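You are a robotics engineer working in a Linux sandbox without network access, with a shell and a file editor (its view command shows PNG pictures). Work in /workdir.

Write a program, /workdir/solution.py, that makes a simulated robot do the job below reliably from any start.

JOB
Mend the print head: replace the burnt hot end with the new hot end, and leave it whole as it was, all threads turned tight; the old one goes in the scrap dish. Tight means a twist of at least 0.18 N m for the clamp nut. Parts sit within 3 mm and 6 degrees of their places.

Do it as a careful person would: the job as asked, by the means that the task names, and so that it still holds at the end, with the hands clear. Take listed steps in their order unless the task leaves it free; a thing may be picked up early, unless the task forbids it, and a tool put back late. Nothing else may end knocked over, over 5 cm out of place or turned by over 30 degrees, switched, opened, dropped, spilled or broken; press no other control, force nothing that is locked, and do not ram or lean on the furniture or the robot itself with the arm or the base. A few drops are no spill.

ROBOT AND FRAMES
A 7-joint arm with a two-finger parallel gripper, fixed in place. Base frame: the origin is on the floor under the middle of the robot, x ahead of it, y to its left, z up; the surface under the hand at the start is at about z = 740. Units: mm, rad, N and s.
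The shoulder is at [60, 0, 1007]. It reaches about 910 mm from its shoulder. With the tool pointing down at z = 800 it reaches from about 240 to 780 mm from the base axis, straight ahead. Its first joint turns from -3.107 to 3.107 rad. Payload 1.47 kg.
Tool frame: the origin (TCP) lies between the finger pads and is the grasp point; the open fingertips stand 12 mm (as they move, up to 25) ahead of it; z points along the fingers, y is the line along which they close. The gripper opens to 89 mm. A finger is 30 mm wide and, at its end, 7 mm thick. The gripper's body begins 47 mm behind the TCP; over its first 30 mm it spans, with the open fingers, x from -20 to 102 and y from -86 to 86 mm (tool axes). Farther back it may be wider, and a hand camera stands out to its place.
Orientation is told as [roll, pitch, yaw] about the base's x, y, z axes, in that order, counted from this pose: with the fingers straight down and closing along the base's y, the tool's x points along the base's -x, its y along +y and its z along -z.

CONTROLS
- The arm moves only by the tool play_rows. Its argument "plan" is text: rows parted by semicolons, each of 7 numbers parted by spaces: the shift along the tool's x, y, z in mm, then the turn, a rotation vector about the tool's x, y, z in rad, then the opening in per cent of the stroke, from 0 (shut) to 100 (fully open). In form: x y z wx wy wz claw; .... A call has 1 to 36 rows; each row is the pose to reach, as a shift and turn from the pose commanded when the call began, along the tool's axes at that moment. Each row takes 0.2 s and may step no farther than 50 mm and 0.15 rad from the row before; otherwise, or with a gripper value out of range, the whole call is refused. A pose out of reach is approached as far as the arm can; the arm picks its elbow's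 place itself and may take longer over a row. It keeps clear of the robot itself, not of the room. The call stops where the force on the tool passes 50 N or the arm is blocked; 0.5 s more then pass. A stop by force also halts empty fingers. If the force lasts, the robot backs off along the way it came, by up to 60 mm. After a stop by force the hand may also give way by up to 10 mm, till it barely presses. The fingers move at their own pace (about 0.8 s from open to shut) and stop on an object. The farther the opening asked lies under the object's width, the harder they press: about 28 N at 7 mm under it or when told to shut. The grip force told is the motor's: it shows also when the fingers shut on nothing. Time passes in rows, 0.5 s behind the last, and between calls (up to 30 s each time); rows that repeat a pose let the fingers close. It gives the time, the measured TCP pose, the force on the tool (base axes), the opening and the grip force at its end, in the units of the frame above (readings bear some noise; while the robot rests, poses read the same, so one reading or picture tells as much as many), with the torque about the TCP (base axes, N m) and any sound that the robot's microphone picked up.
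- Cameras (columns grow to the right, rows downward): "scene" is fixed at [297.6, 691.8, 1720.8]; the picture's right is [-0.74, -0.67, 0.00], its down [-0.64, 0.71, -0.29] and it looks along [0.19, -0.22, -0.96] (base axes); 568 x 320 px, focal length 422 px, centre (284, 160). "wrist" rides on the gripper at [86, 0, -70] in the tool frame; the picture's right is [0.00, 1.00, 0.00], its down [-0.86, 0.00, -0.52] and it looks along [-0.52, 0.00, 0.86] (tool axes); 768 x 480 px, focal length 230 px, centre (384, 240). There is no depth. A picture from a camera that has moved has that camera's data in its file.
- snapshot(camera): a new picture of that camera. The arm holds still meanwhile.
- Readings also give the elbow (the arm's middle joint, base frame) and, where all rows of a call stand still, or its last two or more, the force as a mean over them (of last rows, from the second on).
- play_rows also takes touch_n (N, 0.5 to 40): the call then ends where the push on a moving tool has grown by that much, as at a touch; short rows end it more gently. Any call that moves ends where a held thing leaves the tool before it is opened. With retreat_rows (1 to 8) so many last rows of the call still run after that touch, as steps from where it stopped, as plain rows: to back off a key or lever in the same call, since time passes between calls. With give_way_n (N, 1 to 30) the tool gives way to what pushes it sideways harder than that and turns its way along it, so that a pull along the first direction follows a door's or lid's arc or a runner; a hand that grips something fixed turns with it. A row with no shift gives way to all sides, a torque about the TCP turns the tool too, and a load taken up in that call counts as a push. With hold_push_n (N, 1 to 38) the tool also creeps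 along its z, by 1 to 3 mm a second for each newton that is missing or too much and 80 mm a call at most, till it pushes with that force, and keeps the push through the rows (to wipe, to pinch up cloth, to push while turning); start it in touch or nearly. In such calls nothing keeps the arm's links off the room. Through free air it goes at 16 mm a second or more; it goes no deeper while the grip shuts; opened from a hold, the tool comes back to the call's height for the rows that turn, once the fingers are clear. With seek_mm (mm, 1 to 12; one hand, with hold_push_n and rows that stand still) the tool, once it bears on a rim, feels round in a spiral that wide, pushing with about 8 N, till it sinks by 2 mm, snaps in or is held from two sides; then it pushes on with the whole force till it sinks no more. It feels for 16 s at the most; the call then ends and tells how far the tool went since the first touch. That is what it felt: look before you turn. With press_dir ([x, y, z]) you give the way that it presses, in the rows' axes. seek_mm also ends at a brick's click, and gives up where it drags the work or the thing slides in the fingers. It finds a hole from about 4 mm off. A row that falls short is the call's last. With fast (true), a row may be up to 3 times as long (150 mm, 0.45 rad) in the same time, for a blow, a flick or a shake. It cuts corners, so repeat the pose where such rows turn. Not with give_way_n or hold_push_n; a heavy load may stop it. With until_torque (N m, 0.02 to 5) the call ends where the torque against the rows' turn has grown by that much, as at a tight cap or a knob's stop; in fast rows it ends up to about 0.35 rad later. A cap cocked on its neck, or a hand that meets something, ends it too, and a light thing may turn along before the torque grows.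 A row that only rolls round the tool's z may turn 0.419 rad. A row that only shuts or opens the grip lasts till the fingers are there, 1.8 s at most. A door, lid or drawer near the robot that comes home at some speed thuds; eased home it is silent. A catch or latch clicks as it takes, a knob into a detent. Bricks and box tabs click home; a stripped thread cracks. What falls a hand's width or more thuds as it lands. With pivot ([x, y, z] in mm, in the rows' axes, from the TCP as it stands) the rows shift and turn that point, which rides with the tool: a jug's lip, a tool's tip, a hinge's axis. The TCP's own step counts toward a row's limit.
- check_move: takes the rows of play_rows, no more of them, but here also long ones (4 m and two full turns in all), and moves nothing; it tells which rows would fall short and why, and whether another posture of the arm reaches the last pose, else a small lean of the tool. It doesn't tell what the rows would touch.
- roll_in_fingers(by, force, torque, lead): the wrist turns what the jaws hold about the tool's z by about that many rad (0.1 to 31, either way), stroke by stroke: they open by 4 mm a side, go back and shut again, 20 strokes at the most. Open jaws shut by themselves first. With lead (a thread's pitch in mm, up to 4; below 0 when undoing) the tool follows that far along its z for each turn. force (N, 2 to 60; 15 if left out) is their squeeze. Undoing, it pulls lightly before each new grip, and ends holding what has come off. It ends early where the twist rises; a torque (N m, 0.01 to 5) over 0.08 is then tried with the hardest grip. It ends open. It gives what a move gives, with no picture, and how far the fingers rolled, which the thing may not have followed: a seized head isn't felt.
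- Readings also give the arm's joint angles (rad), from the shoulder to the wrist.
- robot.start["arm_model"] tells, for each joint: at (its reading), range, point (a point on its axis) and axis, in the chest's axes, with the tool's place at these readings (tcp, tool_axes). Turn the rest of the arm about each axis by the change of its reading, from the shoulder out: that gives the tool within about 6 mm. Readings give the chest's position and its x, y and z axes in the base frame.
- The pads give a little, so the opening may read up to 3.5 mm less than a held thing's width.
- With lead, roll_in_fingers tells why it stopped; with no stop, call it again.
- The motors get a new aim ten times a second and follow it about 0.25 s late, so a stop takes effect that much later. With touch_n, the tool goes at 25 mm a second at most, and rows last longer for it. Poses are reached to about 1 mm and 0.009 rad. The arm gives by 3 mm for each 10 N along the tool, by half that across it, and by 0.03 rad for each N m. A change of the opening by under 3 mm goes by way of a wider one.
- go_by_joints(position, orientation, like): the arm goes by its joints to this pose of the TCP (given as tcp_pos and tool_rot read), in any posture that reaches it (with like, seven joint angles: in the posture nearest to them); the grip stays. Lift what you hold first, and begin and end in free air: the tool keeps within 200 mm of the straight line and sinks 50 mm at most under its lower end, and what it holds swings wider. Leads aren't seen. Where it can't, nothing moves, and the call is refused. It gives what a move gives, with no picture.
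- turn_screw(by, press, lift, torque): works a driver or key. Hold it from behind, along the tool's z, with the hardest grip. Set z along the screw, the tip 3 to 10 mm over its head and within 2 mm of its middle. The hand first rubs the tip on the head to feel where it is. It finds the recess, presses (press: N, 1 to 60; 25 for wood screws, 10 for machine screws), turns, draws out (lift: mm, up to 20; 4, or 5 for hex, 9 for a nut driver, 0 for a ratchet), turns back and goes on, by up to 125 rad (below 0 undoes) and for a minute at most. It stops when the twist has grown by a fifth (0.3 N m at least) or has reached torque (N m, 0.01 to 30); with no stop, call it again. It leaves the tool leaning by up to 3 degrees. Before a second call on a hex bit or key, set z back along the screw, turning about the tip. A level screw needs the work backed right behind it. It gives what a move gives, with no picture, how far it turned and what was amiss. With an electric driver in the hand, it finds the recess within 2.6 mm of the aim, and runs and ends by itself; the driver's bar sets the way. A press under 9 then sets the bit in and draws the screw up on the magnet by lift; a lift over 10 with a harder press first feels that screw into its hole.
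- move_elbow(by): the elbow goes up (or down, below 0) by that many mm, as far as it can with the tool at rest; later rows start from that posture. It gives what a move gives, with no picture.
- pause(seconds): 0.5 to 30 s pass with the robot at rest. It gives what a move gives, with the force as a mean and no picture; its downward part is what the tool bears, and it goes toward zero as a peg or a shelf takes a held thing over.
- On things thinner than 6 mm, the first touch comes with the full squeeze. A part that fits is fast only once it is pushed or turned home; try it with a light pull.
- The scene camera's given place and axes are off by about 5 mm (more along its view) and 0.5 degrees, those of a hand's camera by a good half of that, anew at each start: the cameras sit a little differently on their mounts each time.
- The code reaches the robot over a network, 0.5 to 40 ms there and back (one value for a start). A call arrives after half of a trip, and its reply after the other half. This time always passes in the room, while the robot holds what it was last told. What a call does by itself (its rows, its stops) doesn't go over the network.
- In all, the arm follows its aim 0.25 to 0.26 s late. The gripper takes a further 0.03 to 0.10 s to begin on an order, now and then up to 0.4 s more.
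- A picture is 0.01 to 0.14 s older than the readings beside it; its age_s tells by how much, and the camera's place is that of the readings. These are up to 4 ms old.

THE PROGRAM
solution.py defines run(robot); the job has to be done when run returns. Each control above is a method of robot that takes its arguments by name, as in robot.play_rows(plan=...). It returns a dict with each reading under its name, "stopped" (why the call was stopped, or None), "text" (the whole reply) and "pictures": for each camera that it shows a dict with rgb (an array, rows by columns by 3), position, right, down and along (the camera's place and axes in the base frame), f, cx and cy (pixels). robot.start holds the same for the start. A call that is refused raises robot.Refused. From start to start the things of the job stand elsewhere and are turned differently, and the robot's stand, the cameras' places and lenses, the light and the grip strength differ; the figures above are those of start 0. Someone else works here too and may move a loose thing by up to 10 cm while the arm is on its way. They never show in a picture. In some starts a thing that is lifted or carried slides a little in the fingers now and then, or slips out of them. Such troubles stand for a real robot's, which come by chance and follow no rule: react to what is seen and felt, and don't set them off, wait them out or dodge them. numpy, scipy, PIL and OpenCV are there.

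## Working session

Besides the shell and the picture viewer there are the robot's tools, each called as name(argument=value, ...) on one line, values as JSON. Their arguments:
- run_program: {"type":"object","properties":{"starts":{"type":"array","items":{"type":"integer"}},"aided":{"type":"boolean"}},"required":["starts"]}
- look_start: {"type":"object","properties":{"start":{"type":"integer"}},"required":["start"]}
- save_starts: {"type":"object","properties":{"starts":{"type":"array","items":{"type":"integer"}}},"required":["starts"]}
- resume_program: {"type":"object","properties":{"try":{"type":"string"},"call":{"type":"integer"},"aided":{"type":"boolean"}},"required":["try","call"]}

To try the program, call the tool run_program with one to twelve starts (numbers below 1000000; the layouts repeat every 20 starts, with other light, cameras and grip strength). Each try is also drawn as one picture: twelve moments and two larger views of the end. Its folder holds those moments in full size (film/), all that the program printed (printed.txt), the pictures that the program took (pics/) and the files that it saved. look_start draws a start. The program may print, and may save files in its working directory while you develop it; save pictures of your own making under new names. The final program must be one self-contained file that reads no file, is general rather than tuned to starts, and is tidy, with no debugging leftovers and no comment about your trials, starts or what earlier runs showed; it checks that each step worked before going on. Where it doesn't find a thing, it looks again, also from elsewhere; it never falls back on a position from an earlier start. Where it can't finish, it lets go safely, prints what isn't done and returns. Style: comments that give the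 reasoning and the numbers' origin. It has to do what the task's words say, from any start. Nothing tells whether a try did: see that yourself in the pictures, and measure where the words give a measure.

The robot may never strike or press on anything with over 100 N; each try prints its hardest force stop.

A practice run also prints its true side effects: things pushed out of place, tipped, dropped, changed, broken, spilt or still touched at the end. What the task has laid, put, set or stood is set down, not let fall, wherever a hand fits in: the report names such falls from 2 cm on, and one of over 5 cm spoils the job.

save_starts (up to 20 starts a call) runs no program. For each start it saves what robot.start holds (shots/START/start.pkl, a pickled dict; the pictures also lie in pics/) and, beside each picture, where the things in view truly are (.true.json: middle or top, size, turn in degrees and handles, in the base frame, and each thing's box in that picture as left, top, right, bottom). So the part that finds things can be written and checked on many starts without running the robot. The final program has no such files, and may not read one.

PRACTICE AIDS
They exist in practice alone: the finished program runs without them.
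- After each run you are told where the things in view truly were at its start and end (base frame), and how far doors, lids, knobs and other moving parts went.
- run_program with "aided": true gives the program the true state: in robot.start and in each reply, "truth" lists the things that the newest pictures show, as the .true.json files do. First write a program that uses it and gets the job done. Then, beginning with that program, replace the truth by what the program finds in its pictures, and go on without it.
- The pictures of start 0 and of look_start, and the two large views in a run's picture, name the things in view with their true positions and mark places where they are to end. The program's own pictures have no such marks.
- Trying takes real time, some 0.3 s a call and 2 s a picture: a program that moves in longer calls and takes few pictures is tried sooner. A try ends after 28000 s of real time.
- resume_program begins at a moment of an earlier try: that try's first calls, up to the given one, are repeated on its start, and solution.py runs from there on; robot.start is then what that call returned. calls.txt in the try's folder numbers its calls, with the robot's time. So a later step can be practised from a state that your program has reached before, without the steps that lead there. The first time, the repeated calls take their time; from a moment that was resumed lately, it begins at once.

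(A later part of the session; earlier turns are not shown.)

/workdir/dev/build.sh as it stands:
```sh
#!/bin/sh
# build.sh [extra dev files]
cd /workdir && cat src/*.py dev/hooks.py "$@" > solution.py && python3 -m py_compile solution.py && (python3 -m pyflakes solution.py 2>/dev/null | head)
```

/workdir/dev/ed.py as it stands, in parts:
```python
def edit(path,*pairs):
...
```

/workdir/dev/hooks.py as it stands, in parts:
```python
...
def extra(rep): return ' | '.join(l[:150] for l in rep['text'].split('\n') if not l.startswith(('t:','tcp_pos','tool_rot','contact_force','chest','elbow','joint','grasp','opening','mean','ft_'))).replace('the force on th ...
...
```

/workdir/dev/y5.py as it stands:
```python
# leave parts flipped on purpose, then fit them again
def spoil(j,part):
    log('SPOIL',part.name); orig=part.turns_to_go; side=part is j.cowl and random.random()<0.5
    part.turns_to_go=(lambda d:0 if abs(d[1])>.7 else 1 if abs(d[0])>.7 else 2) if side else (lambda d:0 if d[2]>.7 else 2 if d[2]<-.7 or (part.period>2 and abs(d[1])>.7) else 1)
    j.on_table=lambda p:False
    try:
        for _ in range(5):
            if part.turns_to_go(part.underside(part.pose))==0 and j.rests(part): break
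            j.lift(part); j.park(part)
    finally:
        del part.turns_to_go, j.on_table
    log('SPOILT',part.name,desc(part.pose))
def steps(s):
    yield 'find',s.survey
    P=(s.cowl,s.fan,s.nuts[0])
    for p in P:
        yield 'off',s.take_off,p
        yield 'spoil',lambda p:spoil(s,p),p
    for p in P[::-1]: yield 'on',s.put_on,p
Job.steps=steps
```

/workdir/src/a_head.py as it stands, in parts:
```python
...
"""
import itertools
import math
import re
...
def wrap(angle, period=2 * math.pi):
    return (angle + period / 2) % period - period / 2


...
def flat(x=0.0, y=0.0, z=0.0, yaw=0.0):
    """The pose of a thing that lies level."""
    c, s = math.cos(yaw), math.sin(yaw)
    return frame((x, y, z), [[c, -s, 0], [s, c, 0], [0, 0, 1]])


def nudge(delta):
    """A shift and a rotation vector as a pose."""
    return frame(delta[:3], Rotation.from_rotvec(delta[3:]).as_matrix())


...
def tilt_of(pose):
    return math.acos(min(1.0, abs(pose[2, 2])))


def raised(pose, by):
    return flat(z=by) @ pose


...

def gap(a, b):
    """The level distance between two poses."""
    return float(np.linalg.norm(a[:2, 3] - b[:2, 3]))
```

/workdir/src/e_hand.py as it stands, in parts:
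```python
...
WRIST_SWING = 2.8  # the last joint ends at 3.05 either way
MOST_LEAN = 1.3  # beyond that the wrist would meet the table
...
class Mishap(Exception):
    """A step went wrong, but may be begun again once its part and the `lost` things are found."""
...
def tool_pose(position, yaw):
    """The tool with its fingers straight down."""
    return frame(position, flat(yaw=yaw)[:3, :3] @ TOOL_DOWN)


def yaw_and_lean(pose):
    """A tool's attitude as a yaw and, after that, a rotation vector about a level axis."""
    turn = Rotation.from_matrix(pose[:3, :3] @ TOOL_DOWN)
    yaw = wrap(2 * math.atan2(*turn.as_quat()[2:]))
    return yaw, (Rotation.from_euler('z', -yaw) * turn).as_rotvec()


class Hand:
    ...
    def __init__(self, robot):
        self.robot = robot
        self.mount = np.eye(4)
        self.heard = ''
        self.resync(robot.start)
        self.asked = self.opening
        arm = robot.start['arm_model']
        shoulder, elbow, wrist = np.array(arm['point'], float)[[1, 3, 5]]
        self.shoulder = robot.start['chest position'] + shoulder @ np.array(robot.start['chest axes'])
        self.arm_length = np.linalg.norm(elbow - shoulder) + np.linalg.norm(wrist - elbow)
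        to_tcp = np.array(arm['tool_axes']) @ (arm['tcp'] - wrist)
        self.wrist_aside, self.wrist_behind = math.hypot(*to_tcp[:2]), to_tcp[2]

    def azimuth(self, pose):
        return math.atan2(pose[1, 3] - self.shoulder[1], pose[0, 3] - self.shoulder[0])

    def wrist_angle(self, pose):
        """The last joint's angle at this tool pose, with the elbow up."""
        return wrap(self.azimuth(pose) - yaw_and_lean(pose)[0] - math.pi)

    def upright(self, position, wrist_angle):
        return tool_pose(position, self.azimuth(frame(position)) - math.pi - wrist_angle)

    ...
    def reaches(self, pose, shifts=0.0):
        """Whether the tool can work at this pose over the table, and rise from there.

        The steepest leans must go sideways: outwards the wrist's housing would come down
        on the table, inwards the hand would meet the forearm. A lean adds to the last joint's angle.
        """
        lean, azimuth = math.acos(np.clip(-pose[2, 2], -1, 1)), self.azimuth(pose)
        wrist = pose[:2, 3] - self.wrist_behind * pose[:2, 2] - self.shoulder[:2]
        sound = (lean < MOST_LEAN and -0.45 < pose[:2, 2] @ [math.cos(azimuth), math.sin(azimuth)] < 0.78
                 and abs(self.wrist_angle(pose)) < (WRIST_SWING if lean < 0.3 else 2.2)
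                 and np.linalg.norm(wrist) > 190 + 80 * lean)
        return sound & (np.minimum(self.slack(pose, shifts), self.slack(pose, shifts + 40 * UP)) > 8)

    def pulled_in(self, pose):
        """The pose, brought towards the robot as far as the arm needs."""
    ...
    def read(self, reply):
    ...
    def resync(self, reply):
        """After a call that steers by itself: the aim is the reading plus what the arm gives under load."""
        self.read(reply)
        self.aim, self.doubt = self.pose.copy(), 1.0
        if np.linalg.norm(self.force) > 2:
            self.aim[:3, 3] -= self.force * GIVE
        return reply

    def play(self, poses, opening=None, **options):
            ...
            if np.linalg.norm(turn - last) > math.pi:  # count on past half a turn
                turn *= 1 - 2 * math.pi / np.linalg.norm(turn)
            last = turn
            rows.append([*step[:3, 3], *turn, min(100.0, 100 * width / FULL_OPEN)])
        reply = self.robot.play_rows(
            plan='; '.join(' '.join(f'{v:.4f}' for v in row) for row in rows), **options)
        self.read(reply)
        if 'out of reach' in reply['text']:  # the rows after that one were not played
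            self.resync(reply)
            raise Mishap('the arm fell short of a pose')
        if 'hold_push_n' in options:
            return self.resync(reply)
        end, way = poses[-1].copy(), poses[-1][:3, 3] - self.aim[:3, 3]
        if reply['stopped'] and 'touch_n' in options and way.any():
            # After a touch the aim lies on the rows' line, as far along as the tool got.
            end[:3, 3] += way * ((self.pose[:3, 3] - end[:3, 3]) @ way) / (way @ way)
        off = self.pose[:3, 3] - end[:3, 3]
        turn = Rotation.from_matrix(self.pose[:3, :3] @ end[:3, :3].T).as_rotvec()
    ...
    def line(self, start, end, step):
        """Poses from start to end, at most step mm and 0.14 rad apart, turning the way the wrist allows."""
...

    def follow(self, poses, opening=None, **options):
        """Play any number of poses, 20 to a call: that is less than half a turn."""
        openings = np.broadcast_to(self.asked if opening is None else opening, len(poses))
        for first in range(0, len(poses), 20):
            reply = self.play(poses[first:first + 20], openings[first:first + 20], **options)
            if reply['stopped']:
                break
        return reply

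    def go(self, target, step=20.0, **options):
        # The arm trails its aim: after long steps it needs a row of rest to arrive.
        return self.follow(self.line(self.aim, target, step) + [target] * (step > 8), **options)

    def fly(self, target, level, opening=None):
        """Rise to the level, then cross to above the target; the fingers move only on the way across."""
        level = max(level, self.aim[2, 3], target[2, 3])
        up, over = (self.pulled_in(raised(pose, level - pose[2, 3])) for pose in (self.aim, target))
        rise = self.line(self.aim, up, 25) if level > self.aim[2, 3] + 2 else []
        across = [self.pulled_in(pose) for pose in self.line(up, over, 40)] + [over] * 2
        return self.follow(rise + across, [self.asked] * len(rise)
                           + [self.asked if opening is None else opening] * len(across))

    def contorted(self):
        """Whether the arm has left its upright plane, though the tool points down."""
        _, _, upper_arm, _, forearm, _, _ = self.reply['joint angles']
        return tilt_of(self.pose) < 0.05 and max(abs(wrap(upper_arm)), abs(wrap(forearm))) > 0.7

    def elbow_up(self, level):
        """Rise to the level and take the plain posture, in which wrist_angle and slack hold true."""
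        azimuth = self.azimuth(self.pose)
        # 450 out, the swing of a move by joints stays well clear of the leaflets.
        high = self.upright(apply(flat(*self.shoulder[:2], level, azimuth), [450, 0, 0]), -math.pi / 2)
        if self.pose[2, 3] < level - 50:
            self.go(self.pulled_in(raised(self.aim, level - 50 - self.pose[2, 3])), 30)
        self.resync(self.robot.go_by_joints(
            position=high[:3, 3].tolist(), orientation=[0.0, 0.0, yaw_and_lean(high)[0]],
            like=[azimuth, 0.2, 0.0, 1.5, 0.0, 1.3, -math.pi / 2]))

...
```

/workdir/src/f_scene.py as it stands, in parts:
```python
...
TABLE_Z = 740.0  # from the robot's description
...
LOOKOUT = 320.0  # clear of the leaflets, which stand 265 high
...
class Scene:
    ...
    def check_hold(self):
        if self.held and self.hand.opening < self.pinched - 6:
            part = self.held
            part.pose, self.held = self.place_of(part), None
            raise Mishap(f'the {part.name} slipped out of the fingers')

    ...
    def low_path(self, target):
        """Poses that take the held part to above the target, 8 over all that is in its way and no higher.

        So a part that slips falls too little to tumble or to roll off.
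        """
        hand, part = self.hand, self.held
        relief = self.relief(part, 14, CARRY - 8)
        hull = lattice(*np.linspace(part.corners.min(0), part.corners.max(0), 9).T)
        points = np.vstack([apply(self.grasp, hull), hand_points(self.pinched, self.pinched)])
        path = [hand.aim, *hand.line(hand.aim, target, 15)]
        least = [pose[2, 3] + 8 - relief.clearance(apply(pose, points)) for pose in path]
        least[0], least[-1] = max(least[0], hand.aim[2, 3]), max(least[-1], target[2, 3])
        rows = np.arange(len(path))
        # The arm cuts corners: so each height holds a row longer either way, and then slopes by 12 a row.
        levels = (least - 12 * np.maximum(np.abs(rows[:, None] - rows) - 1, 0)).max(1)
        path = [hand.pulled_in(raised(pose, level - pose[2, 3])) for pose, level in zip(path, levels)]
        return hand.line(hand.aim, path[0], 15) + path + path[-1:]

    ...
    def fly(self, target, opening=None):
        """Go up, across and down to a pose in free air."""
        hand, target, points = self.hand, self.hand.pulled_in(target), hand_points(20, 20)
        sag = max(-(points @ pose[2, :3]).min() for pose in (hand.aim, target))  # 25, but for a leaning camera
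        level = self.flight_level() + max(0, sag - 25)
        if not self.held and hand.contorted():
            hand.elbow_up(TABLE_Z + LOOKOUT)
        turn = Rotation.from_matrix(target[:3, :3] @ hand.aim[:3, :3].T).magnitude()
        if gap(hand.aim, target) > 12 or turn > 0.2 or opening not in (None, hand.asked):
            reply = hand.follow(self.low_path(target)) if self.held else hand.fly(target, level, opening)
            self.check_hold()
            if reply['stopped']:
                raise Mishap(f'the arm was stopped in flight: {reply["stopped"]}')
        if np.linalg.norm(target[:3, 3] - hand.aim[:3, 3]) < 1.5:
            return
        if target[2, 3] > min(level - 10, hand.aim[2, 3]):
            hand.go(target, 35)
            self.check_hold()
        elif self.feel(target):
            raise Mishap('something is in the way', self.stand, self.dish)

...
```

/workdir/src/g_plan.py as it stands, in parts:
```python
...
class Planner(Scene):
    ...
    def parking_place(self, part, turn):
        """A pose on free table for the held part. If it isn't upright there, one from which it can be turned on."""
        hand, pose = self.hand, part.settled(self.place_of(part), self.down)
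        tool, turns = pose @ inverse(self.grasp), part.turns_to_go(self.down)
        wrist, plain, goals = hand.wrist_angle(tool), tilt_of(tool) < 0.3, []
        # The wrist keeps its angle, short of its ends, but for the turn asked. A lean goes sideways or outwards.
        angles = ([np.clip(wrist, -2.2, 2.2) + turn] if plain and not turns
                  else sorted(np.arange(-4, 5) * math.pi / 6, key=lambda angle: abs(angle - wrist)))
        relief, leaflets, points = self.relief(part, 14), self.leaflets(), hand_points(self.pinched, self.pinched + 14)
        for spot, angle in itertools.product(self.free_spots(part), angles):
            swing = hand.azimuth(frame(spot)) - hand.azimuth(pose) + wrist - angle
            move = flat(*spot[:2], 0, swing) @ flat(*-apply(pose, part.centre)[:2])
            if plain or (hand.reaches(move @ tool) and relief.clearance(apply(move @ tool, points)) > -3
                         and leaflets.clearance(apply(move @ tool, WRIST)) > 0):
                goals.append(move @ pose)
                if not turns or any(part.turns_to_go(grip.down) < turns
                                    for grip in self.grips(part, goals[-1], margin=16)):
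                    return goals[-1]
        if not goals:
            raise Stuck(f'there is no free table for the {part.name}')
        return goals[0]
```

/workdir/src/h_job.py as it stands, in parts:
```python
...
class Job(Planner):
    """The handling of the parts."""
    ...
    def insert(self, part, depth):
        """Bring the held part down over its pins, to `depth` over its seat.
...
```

```bash
cd /workdir && cat > dev/x4.py <<'EOF'
def run(robot):
    j=Job(robot); h=j.hand; h.elbow_up(1060); az=1.3; random.seed(1); out=[]
    C=[(r,w*s,lean) for r in (320,380,460,560) for w in (1.05,1.57,2.1) for s in (1,-1) for lean in (1.276,0.8,-0.8)]
    random.shuffle(C)
    for r,w,lean in C:
        a=az+random.uniform(-.1,.25); pos=np.array([60+r*math.cos(a),r*math.sin(a),865.]); up=h.upright(pos,w); t=up@nudge([0,0,0,0,lean,0])
        if not h.reaches(raised(t,-90)): continue
        try:
            h.go(up,40); q0=np.round(h.reply['joint angles'],1); e=''
            if abs(q0[2])>0.3:
                h.read(h.robot.move_elbow(by=200)); e=f'elbow->{np.round(h.reply["joint angles"],1)}'
            h.go(t,30); q=np.round(h.reply['joint angles'],1); h.go(up,30); q1=np.round(h.reply['joint angles'],1)
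            out.append(f'{r} {w} {lean} up{q0[[1,2,4]]} {e} lean{q} back{q1[[1,2,4]]}')
            if h.contorted(): out[-1]+=' CONTORTED'
        except Mishap as e:
            out.append(f'{r} {w} {lean} SHORT {extra(h.reply)[40:150]}'); h.elbow_up(1060)
    open('out.txt','w').write('\n'.join(out))
EOF
dev/build.sh dev/x4.py; cat /tmp/r1.out
```

```text
(no output)
```

run_program(starts=[0], aided=true)

```text
start 0: the program ran to its end; ended at 502 s after 228 calls; force stops 0; side effects: none; picture: runs/025_start0/film.png
truly, at the start (base frame, mm): print head stand middle [444.0, 488.0, 765.0], turned -101.0 degrees; new hot end middle [647.0, 585.0, 747.0], turned -164.0 degrees; clamp bar middle [444.0, 488.0, 780.0], turned -101.0 degrees; cooling fan middle [444.0, 488.0, 785.0], turned -101.0 degrees; fan cowl middle [444.0, 488.0, 779.0], turned -101.0 degrees; burnt hot end middle [434.0, 489.0, 765.0], turned -101.0 degrees; dish top [494.0, 288.0, 744.0], turned -131.0 degrees
truly, at the end (base frame, mm): print head stand middle [444.0, 488.0, 765.0], turned -101.0 degrees; new hot end middle [647.0, 585.0, 747.0], turned -164.0 degrees; clamp bar middle [444.0, 488.0, 780.0], turned -101.0 degrees; cooling fan middle [444.0, 488.0, 785.0], turned -101.0 degrees; fan cowl middle [444.0, 488.0, 779.0], turned -101.0 degrees; burnt hot end middle [434.0, 489.0, 765.0], turned -101.0 degrees; dish top [494.0, 288.0, 744.0], turned -131.0 degrees; scrap dish middle [494.0, 288.0, 754.0], turned -131.0 degrees
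```

```bash
cd /workdir && cat runs/025_start0/out.txt | sed 's/  */ /g'; cat /tmp/r1.out
```

```text
560 2.1 0.8 up[ 0.4 -0.2 0.1] lean[ 1.8 0.9 -0.3 1.1 -0.3 1.7 2.3] back[ 0.4 -0.2 0.1]
380 -2.1 -0.8 up[-0.1 -0.1 -0. ] lean[ 1.2 -0.2 0.4 2.7 -1.1 0.8 -0.9] back[-0.1 -0. -0. ]
380 1.57 0.8 up[-0.2 0.4 0.1] elbow->[ 1.1 -0.2 0.4 2.5 0.1 0.8 1.5] lean[ 1.2 0.1 0.7 2.3 -0.9 1.2 2.5] back[-0.2 0.4 0.1]
320 -1.05 0.8 up[-0.4 0. 0. ] lean[ 1.7 -0.5 -0.8 2.9 0.8 0.7 -2.1] back[-0.4 0. 0. ]
320 -2.1 0.8 up[-0.4 -0.2 -0.1] lean[ 1.4 0.2 -0.5 2.3 0.5 1.5 -2.7] back[-0.4 -0.2 -0.1]
320 1.05 -0.8 up[-0.4 0.4 0.2] elbow->[ 1. -0.4 0.4 2.7 0.2 0.8 0.9] lean[0.9 0.1 0.1 2.3 0.5 1.4 0.5] back[-0.4 0.3 0.2]
560 2.1 -0.8 up[ 0.4 0.4 -0.2] elbow->[ 1.1 0.4 0.4 1.8 -0.2 0.9 2.2] lean[0.5 0.5 0.8 2.1 0.8 0.6 1.2] back[ 0.4 0.4 -0.2]
320 -1.57 0.8 up[-0.4 0.4 0.2] elbow->[ 1. -0.4 0.4 2.7 0.2 0.8 -1.7] lean[ 1. -0.1 -0. 2.5 0.8 1.2 -2.5] back[-0.4 0.4 0.2]
460 -1.57 1.276 up[ 0.1 0.4 -0.1] elbow->[ 0.9 0.1 0.4 2.2 -0.1 0.8 -1.5] lean[ 0.5 0.6 0.4 1.9 0.9 1.5 -2.5] back[ 0.1 0.4 -0.1]
560 -2.1 0.8 up[ 0.4 0.4 -0.2] elbow->[ 1. 0.4 0.4 1.8 -0.2 1. -2. ] lean[ 0.8 0.9 0.5 1.1 0.2 1.6 -2.2] back[ 0.4 0.4 -0.2]
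380 -1.05 -0.8 up[-0.2 0.5 0.1] elbow->[ 1. -0.2 0.5 2.5 0.1 0.8 -1.1] lean[ 1.3 0.4 0.6 2. -0.6 1.5 -0.4] back[-0.2 0.5 0.1]
380 1.05 0.8 up[-0.2 0.6 0.1] elbow->[ 0.7 -0.2 0.6 2.5 0.1 0.8 0.9] lean[ 0.6 -0.4 1.1 2.7 -0.9 0.6 2.1] back[-0.2 0.4 0.1]
380 1.05 1.276 up[-0.2 0.4 0.1] elbow->[ 1. -0.2 0.4 2.5 0.1 0.8 1. ] lean[ 1.3 0.2 0.7 2.6 -1.4 1.4 2.7] back[-0.1 0.1 0. ]
380 -1.05 0.8 up[-0.1 -0.1 -0. ] lean[ 1.5 -0.2 -0.7 2.7 1.1 0.8 -2.2] back[-0.1 -0.1 -0. ]
320 -1.05 -0.8 up[-0.4 -0.2 -0.1] lean[ 1.4 0.1 0.1 2.3 -0.5 1.4 -0.4] back[-0.4 -0.1 -0.1]
560 1.05 1.276 up[ 0.4 -0.1 0. ] lean[ 2.2 0.6 -0.4 2. -1.4 1.1 2.5] back[ 0.4 -0. 0. ]
460 -1.05 1.276 up[ 0.1 0.2 -0. ] lean[ 0.8 0.3 0. 2.4 1.5 1.3 -2.6] back[ 0.1 0.1 -0. ]
320 -1.57 1.276 up[-0.4 0.1 0. ] lean[ 1.1 0.3 -0.5 2.3 1. 1.7 -2.8] back[-0.4 0. 0. ]
460 -1.05 0.8 up[ 0.1 0.1 -0. ] lean[ 1. 0.1 0.1 2.4 1.2 0.8 -2.2] back[ 0.1 0.2 -0. ]
560 1.05 0.8 up[ 0.4 -0. 0. ] lean[ 2.1 0.4 -0.3 2.1 -1. 0.8 2.1] back[ 0.4 -0. 0. ]
460 1.05 1.276 up[ 0.1 -0. 0. ] lean[ 1.9 0.3 0. 2.4 -1.5 1.3 2.6] back[ 0.1 -0. 0. ]
380 -1.05 1.276 up[-0.1 -0.1 -0. ] lean[ 1.6 0.2 -0.8 2.6 1.4 1.5 -2.7] back[-0.1 -0.1 -0. ]
380 -1.57 -0.8 up[-0.1 -0.1 -0. ] lean[ 1.7 0.1 0.2 2.3 -0.8 1.2 -0.7] back[-0.1 -0.1 -0. ]
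320 -1.57 -0.8 up[-0.4 -0.2 -0.1] lean[ 1.5 -0.1 0.3 2.5 -0.7 1.2 -0.6] back[-0.4 -0.2 -0.1]
320 1.57 0.8 up[-0.4 0.4 0.2] elbow->[ 1. -0.4 0.4 2.7 0.2 0.8 1.4] lean[ 0.7 -0.2 1.1 2.6 -0.6 1.1 2.4] back[-0.4 0.4 0.2]
560 -1.05 0.8 up[ 0.4 0.5 -0.2] elbow->[ 1.1 0.4 0.5 1.8 -0.2 0.9 -0.9] lean[ 0.4 0.6 1. 2.1 0.6 0.5 -1.8] back[ 0.4 0.5 -0.2]
560 1.57 0.8 up[ 0.4 -0. 0. ] lean[ 1.8 0.6 -0.2 1.7 -0.7 1.2 2.2] back[ 0.4 0. -0. ]
460 2.1 -0.8 up[ 0.1 -0. 0. ] lean[ 1.2 0.1 -0.1 2.4 1.2 0.9 0.9] back[ 0.1 -0. -0. ]
460 -1.57 -0.8 up[ 0.1 0.1 -0. ] lean[ 1.5 0.3 0.1 2.1 -0.8 1.2 -0.8] back[ 0.1 0.2 -0. ]
460 -1.05 -0.8 up[ 0.1 0.3 -0. ] lean[ 1.7 0.5 0.2 1.7 -0.6 1.6 -0.5] back[ 0.1 0.2 -0. ]
560 1.05 -0.8 up[ 0.4 -0.1 0.1] lean[0.9 0.9 0. 1.1 0.5 1.7 0.7] back[ 0.4 -0.2 0.1]
320 2.1 0.8 up[-0.4 -0.1 -0. ] lean[ 1.6 0.1 0.2 2.3 -0.5 1.4 2.7] back[-0.4 -0. -0. ]
560 -1.05 -0.8 up[ 0.4 0. -0. ] lean[ 1.8 0.9 -0.2 1.1 -0.5 1.7 -0.8] back[ 0.4 0. -0. ]
460 -2.1 0.8 up[ 0.1 0.2 -0. ] lean[ 1.1 0.5 0.2 1.7 0.5 1.5 -2.5] back[ 0.1 0.2 -0. ]
380 -2.1 0.8 up[-0.2 0.2 0. ] lean[ 1.2 0.3 -0.1 2.1 0.5 1.5 -2.6] back[-0.1 0.1 0. ]
460 1.57 1.276 up[ 0.1 0.2 -0. ] lean[ 1.9 0.6 0.1 1.9 -1.1 1.7 2.6] back[ 0.1 0.2 -0. ]
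460 1.57 0.8 up[ 0.1 0.1 -0. ] lean[ 1.6 0.3 0.1 2.1 -0.8 1.2 2.4] back[ 0.1 0.1 -0. ]
560 -1.57 -0.8 up[ 0.4 0.5 -0.2] elbow->[ 1. 0.4 0.5 1.8 -0.2 0.9 -1.4] lean[ 1.5 0.6 0.3 1.6 -0.9 1.4 -0.8] back[ 0.4 0.5 -0.2]
380 1.05 -0.8 up[-0.2 0.3 0.1] lean[0.9 0.3 0.1 2.1 0.5 1.4 0.5] back[-0.1 0.3 0.1]
560 1.57 -0.8 up[ 0.4 0.2 -0.1] lean[0.6 0.6 0.4 1.7 0.6 1.2 1. ] back[ 0.4 0.2 -0.1]
460 1.05 0.8 up[ 0.1 0.4 -0.1] elbow->[ 1.1 0.1 0.4 2.2 -0.1 0.8 1.1] lean[ 1.3 0.1 0.4 2.4 -1.2 0.9 2.2] back[ 0.1 0.4 -0.1]
320 2.1 -0.8 up[-0.4 0.3 0.2] lean[ 1.3 -0.4 -0.3 2.8 1. 0.8 0.9] back[-0.4 0.3 0.2]
460 -1.57 0.8 up[ 0.1 0.2 -0. ] lean[ 0.9 0.3 0. 2.1 0.8 1.2 -2.4] back[ 0.1 0.1 -0. ]
560 -2.1 -0.8 up[ 0.4 0.2 -0.1] lean[ 1.7 0.3 -0.1 2.1 -1.1 0.8 -1. ] back[ 0.4 0.1 -0.1]
380 -1.57 0.8 up[-0.1 0.1 0. ] lean[ 1.1 0.1 -0.1 2.4 0.8 1.2 -2.5] back[-0.1 0.2 0. ]
460 1.57 -0.8 up[ 0.1 0.2 -0. ] lean[0.8 0.3 0.2 2.1 0.8 1.2 0.8] back[ 0.1 0.2 -0. ]
460 2.1 0.8 up[ 0.1 0.2 -0. ] lean[ 1.5 0.5 0.2 1.7 -0.6 1.6 2.6] back[ 0.1 0.3 -0. ]
560 -1.57 0.8 up[ 0.5 0.7 -0.4] elbow->[ 1. 0.5 0.5 1.8 -0.3 0.9 -1.4] lean[ 0.6 0.7 0.7 1.7 0.4 1.1 -2. ] back[ 0.5 0.5 -0.3]
460 1.05 -0.8 up[ 0.1 0.2 -0. ] lean[1. 0.5 0.2 1.7 0.5 1.5 0.6] back[ 0.1 0.2 -0. ]
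380 -1.57 1.276 up[-0.1 0.2 0. ] lean[ 1. 0.4 -0.2 2.2 1. 1.6 -2.7] back[-0.1 0.1 0. ]
380 1.57 1.276 up[-0.2 0.3 0.1] lean[ 1.3 0.5 0.6 2.2 -1.1 1.8 2.8] back[-0.2 0.3 0.1]
460 -2.1 -0.8 up[ 0.1 0.4 -0.1] elbow->[ 0.9 0.1 0.4 2.2 -0.1 0.8 -2.1] lean[ 1.1 0.1 0.5 2.4 -1.2 0.9 -0.9] back[ 0.1 0.4 -0.1]
320 1.05 0.8 up[-0.4 0.5 0.3] elbow->[ 1.3 -0.4 0.1 2.7 0.1 0.8 1. ] lean[ 0.9 -0.6 0.9 2.9 -0.7 0.6 2. ] back[-0.4 0.1 0.1]
380 2.1 0.8 up[-0.1 0.3 0.1] lean[ 1.4 0.3 0.4 2. -0.6 1.5 2.7] back[-0.2 0.3 0.1]
320 1.57 1.276 up[-0.4 0.2 0.1] lean[ 1.3 0.4 0.8 2.3 -1. 1.8 2.9] back[-0.4 0.3 0.1]
380 1.57 -0.8 up[-0.1 0.3 0.1] lean[1. 0.1 0.1 2.4 0.8 1.2 0.7] back[-0.2 0.4 0.1]
560 1.57 1.276 up[ 0.4 0.2 -0.1] lean[ 1.8 0.8 -0.1 1.5 -1. 1.6 2.4] back[ 0.4 0.2 -0.1]
560 -1.05 1.276 up[ 0.5 0.7 -0.4] elbow->[ 1. 0.5 0.5 1.8 -0.3 0.9 -0.9] lean[ 0.1 1.1 1.2 2.1 0.6 0.5 -2.1] back[ 0.5 0.5 -0.3]
560 -1.57 1.276 up[ 0.5 0.6 -0.3] elbow->[ 1.1 0.4 0.4 1.8 -0.2 0.9 -1.4] lean[ 0.6 0.9 0.7 1.5 0.7 1.4 -2.2] back[ 0.4 0.4 -0.2]
380 2.1 -0.8 up[-0.1 0.1 0. ] lean[ 1.3 -0.1 -0.4 2.7 1.1 0.8 0.9] back[-0.1 0.1 0. ]
320 1.57 -0.8 up[-0.4 -0. -0. ] lean[ 1.3 -0.1 -0.5 2.5 0.7 1.2 0.7] back[-0.4 -0.1 -0. ]
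320 -2.1 -0.8 up[-0.4 -0.6 -0.3] elbow->[ 1.8 -0.4 -0.4 2.7 -0.2 0.8 -2. ] lean[ 1.6 -0.4 0.3 2.8 -1. 0.8 -0.9] back[-0.4 -0.3 -0.2]
```

```bash
cd /workdir && wc -l runs/025_start0/out.txt; grep -c "SHORT\|CONTORTED" runs/025_start0/out.txt; python3 - <<'EOF'
import sys; sys.path.insert(0,'dev')
from ed import edit
edit('src/a_head.py',("import itertools\n","import contextlib\nimport itertools\n"))
edit('src/e_hand.py',("        The steepest leans must go sideways","        return sound &",'''        A steep lean goes sideways, or outwards on a stretched arm. Elsewhere the tool would pass
        the forearm's line, where the wrist flips and its housing comes down on the table.
        """
        lean = math.acos(np.clip(-pose[2, 2], -1, 1))
        out, side = pose[:2, 2] @ flat(yaw=self.azimuth(pose))[:2, :2]
        radius = np.linalg.norm(pose[:2, 3] - self.wrist_behind * pose[:2, 2] - self.shoulder[:2])  # the wrist's
        sound = ((lean < 0.6 or abs(side) > 1.3 * abs(out) or 0 < out < 0.78 and radius > 560)
                 and lean < MOST_LEAN and radius > 190 + 80 * lean
                 and abs(self.wrist_angle(pose)) < (WRIST_SWING if lean < 0.3 else 2.2))  # a lean adds to it
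'''),
("        self.heard = ''\n        self.resync(robot.start)","        self.heard, self.jammed = '', False\n        self.resync(robot.start)"),
("            self.resync(reply)\n            raise Mishap('the arm fell","            self.jammed = 'at its end' in reply['text']\n            self.resync(reply)\n            raise Mishap('the arm fell"),
("    def follow(self, poses,",'''    def route(self, start, end, step):
        """Like a line, but the tool travels upright and leans only on the spot, which keeps the arm's posture."""
        stops = [tool_pose(pose[:3, 3], yaw_and_lean(pose)[0]) for pose in (start, end) if tilt_of(pose) > 0.1]
        if gap(start, end) < 60 and turn_between(start, end) < 0.2:
            stops = []
        stops = [start, *stops, end]
        return [self.pulled_in(pose) for a, b in zip(stops, stops[1:]) for pose in self.line(a, b, step)]

    def follow(self, poses,'''),
("across = [self.pulled_in(pose) for pose in self.line(up, over, 40)] + [over] * 2","across = self.route(up, over, 40) + [over] * 2"),
("    def contorted(self):",'''    def flipped(self):
        """Whether the wrist has gone over to its other side, or a joint has run into its end."""
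        forearm, bend = self.reply['joint angles'][4:6]
        return self.jammed or abs(wrap(forearm)) > 2.3 or bend < 0 and tilt_of(self.pose) > 0.9

    def contorted(self):'''),
("""        if self.pose[2, 3] < level - 50:
            self.go(self.pulled_in(raised(self.aim, level - 50 - self.pose[2, 3])), 30)
""","""        if self.pose[2, 3] < level - 50:
            with contextlib.suppress(Mishap):  # a jammed arm rises as far as it can
                self.go(self.pulled_in(raised(self.aim, level - 50 - self.pose[2, 3])), 30)
        self.jammed = False
"""))
edit('src/a_head.py',("def gap(a, b):",'''def turn_between(a, b):
    return Rotation.from_matrix(a[:3, :3] @ b[:3, :3].T).magnitude()


def gap(a, b):'''))
edit('src/f_scene.py',("path = [hand.aim, *hand.line(hand.aim, target, 15)]","path = [hand.aim, *hand.route(hand.aim, target, 15)]"),
("        if not self.held and hand.contorted():\n","        if np.linalg.norm(target[:3, 3] - hand.aim[:3, 3]) < 1.5:","""        if hand.flipped() or hand.contorted() and not self.held:
            hand.elbow_up(TABLE_Z + LOOKOUT)
        if gap(hand.aim, target) > 12 or turn_between(hand.aim, target) > 0.2 or opening not in (None, hand.asked):
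            reply = hand.follow(self.low_path(target)) if self.held else hand.fly(target, level, opening)
            self.check_hold()
            if reply['stopped'] or hand.flipped():
                raise Mishap(f'the arm did not arrive as planned: {reply["stopped"] or "its wrist has flipped"}')
"""))
edit('src/g_plan.py',("sorted(np.arange(-4, 5) * math.pi / 6, key","sorted(np.array([-4, -3, -2, 2, 3, 4]) * math.pi / 6, key"),("A lean goes sideways or outwards.","A lean goes sideways."))
EOF
dev/build.sh dev/y5.py; cat /tmp/r1.out; pgrep -f r1.py | wc -l
```

```text
61 runs/025_start0/out.txt
0
    019_start43 215 second nut: True fitted False z7 t180 ag0.99/150 err -1.0 true None 12s
    019_start43 244 clamp bar: True fitted False z50 t48 ag0.88/505 err -1.0 true None 9s
    019_start43 273 burnt hot end: True fitted False z13 t27 ag0.86/400 err -1.0 true None 22s
    019_start43 317 new hot end: True fitted False z28 t18 ag0.92/400 err -1.0 true None 18s
    019_start43 402 first nut: True fitted False z12 t152 ag0.97/150 err -1.0 true None 10s
    019_start45 145 second nut: True fitted False z7 t180 ag0.81/150 err -1.0 true None 21s
BAD 019_start48 145 burnt hot end: False fitted False z84 t0 ag0.14/406 err 69.7 true (22.0, 159) 31s
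    020_start50 88 first nut: True fitted False z13 t90 ag0.89/70 err -1.0 true None 11s
    020_start52 160 second nut: True fitted False z7 t180 ag0.94/150 err -1.0 true None 11s
    020_start52 344 clamp bar: False fitted False z16 t22 ag0.01/498 err 130.0 true (140.0, 8) 16s
    020_start52 353 clamp bar: False fitted False z14 t12 ag0.51/265 err 130.4 true (140.0, 8) 16s
    020_start52 362 clamp bar: False fitted False z12 t2 ag0.39/266 err 132.8 true (140.0, 7) 15s
    020_start54 186 second nut: True fitted False z7 t180 ag0.97/150 err -1.0 true None 9s
    020_start55 63 first nut: False fitted False z42 t0 ag0.01/150 err 207.9 true (13.0, 90) 14s
    020_start56 89 second nut: False fitted False z74 t0 ag0.07/150 err 1328.0 true (-727.0, 90) 16s
BAD 020_start56 99 second nut: False fitted False z14 t30 ag0.09/150 err -1.0 true None 9s
    021_start107 218 fan: True fitted False z5 t180 ag1.00/270 err -1.0 true None 10s
    021_start107 249 cowl: True fitted False z28 t90 ag0.93/431 err -1.0 true None 10s
133 cases 2 bad; time 13.003697275219107 41.97719693183899
0
```

run_program(starts=[1,4,0], aided=true)

```text
start 1: the program ran to its end; ended at 1442 s after 487 calls; force stops 0; side effects: none; picture: runs/026_start1/film.png
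truly, at the start (base frame, mm): print head stand middle [527.0, 13.0, 765.0], turned -126.0 degrees; new hot end middle [529.0, 304.0, 747.0], turned -122.0 degrees; clamp bar middle [527.0, 13.0, 780.0], turned -126.0 degrees; cooling fan middle [527.0, 13.0, 785.0], turned -126.0 degrees; fan cowl middle [527.0, 13.0, 779.0], turned -126.0 degrees; burnt hot end middle [519.0, 19.0, 765.0], turned -126.0 degrees; dish top [687.0, -32.0, 744.0], turned -87.0 degrees; scrap dish middle [687.0, -32.0, 754.0], turned -87.0 degrees; print head leaflet middle [855.0, 56.0, 873.0], turned -89.0 degrees
truly, at the end (base frame, mm): 
Trying again: the fingers did not get round the first nut.
Trying again: the fingers did not get round the first nut.
Trying again: the fingers did not get round the first nut.
Trying again: the fingers did not get round the first nut.
Trying again: the fingers did not get round the first nut.
Trying again: the fingers did not get round the first nut.
Trying again: the fingers did not get round the first nut.
Trying again: the fingers did not get round the first nut.
Trying again: the fingers did not get round the first nut.
Trying again: the fingers did not get round the first nut.
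Trying again: the fingers did not get round the first nut.
Trying again: the fingers did not get round the first nut.
Stopped: the same step keeps going wrong. Not done: on; on; on.

start 4: the program ran to its end; ended at 1568 s after 513 calls; force stops 0; side effects: none; picture: runs/026_start4/film.png
truly, at the start (base frame, mm): print head stand middle [463.0, 393.0, 765.0], turned -56.0 degrees; new hot end middle [507.0, 563.0, 747.0], turned 129.0 degrees; clamp bar middle [463.0, 393.0, 780.0], turned -56.0 degrees; cooling fan middle [463.0, 393.0, 785.0], turned -56.0 degrees; fan cowl middle [463.0, 393.0, 779.0], turned -56.0 degrees; burnt hot end middle [455.0, 387.0, 765.0], turned -56.0 degrees; dish top [651.0, 273.0, 744.0], turned -70.0 degrees; scrap dish middle [651.0, 273.0, 754.0], turned -70.0 degrees
truly, at the end (base frame, mm): 
Trying again: the fingers did not get round the first nut.
Trying again: the fingers did not get round the first nut.
Trying again: the fingers did not get round the first nut.
Trying again: the fingers did not get round the first nut.
Trying again: the fingers did not get round the first nut.
Trying again: the fingers did not get round the first nut.
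Trying again: the fingers did not get round the first nut.
Trying again: the fingers did not get round the first nut.
Trying again: the fingers did not get round the first nut.
Trying again: the fingers did not get round the first nut.
Trying again: the fingers did not get round the first nut.
Trying again: the fingers did not get round the first nut.
Stopped: the same step keeps going wrong. Not done: on; on; on.

start 0: the program ran to its end; ended at 1859 s after 570 calls; force stops 10, the hardest at 81 N; side effects: none; picture: runs/026_start0/film.png
truly, at the start (base frame, mm): print head stand middle [444.0, 488.0, 765.0], turned -101.0 degrees; new hot end middle [647.0, 585.0, 747.0], turned -164.0 degrees; clamp bar middle [444.0, 488.0, 780.0], turned -101.0 degrees; cooling fan middle [444.0, 488.0, 785.0], turned -101.0 degrees; fan cowl middle [444.0, 488.0, 779.0], turned -101.0 degrees; burnt hot end middle [434.0, 489.0, 765.0], turned -101.0 degrees; dish top [494.0, 288.0, 744.0], turned -131.0 degrees
truly, at the end (base frame, mm): print head stand middle [443.0, 488.0, 765.0], turned -101.0 degrees; new hot end middle [647.0, 587.0, 747.0], turned -174.0 degrees; clamp bar middle [443.0, 488.0, 780.0], turned -101.0 degrees; cooling fan middle [347.0, 387.0, 745.0], turned 173.0 degrees; clamp nut middle [381.0, 214.0, 753.0], turned -117.0 degrees; clamp nut middle [435.0, 444.0, 787.0], turned -101.0 degrees; fan cowl middle [271.0, 441.0, 768.0], turned 6.0 degrees; burnt hot end middle [434.0, 489.0, 765.0], turned -101.0 degrees; dish top [494.0, 288.0, 744.0], turned -131.0 degrees; long spacer middle [746.0, 683.0, 751.0], turned -135.0 degrees; thumb nut middle [785.0, 644.0, 747.0], turned -135.0 degrees; short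 spacer middle [711.0, 718.0, 745.0], turned -135.0 degrees; short spacer middle [675.0, 753.0, 745.0], turned -135.0 degrees; pillar middle [781.0, 718.0, 757.0], turned -135.0 degrees; pillar middle [817.0, 683.0, 757.0], turned -135.0 degrees; pillar middle [746.0, 753.0, 757.0], turned -135.0 degrees
Trying again: the fan slipped out of the fingers.
Trying again: the arm did not arrive as planned: stopped in row 2: the held thing left the tool; the commanded pose is now the measured one.
Trying again: the fingers did not get round the first nut.
Trying again: the arm did not arrive as planned: stopped in row 3: the force on the tool passed its limit at 68 N (the readings are from after the stop); the commanded pose is now the measured one.
Trying again: the arm fell short of a pose.
Trying again: the arm did not arrive as planned: stopped in row 14: the force on the tool passed its limit at 56 N (the readings are from after the stop); the commanded pose is now the measured one.
Trying again: the arm did not arrive as planned: stopped in row 14: the force on the tool passed its limit at 62 N (the readings are from after the stop); the commanded pose is now the measured one.
Trying again: the arm did not arrive as planned: stopped in row 13: the force on the tool passed its limit at 50 N (the readings are from after the stop); the commanded pose is now the measured one.
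Trying again: the arm did not arrive as planned: stopped in row 14: the force on the tool passed its limit at 81 N (the readings are from after the stop); the commanded pose is now the measured one.
Trying again: the arm did not arrive as planned: stopped in row 14: the force on the tool passed its limit at 60 N (the readings are from after the stop); the commanded pose is now the measured one.
Trying again: the arm did not arrive as planned: stopped in row 14: the force on the tool passed its limit at 60 N (the readings are from after the stop); the commanded pose is now the measured one.
Trying again: the arm did not arrive as planned: stopped in row 4: the force on the tool passed its limit at 66 N (the readings are from after the stop); the commanded pose is now the measured one.
Trying again: the arm fell short of a pose.
Trying again: the fingers did not get round the first nut.
Stopped: the same step keeps going wrong. Not done: spoil; on; on; on.
```

```bash
cd /workdir; ls; ls runs | tail -20; wc -l src/*.py; cat dev/build.sh; cat dev/y5.py
```

```text
__pycache__
dev
pics
runs
shots
solution.py
src
start0
tl.py
021_start101
021_start102
021_start103
021_start104
021_start105
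021_start106
021_start107
021_start108
021_start109
021_start110
021_start111
022_start0
023_start1
023_start4
024_start1
024_start4
025_start0
026_start0
026_start1
026_start4
   92 src/a_head.py
  100 src/b_models.py
   41 src/c_parts.py
  290 src/d_vision.py
  226 src/e_hand.py
  470 src/f_scene.py
  137 src/g_plan.py
  344 src/h_job.py
 1700 total
#!/bin/sh
# build.sh [extra dev files]
cd /workdir && cat src/*.py dev/hooks.py "$@" > solution.py && python3 -m py_compile solution.py && (python3 -m pyflakes solution.py 2>/dev/null | head)
# leave parts flipped on purpose, then fit them again
def spoil(j,part):
    log('SPOIL',part.name); orig=part.turns_to_go; side=part is j.cowl and random.random()<0.5
    part.turns_to_go=(lambda d:0 if abs(d[1])>.7 else 1 if abs(d[0])>.7 else 2) if side else (lambda d:0 if d[2]>.7 else 2 if d[2]<-.7 or (part.period>2 and abs(d[1])>.7) else 1)
    j.on_table=lambda p:False
    try:
        for _ in range(5):
            if part.turns_to_go(part.underside(part.pose))==0 and j.rests(part): break
            j.lift(part); j.park(part)
    finally:
        del part.turns_to_go, j.on_table
    log('SPOILT',part.name,desc(part.pose))
def steps(s):
    yield 'find',s.survey
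    P=(s.cowl,s.fan,s.nuts[0])
    for p in P:
        yield 'off',s.take_off,p
        yield 'spoil',lambda p:spoil(s,p),p
    for p in P[::-1]: yield 'on',s.put_on,p
Job.steps=steps
```

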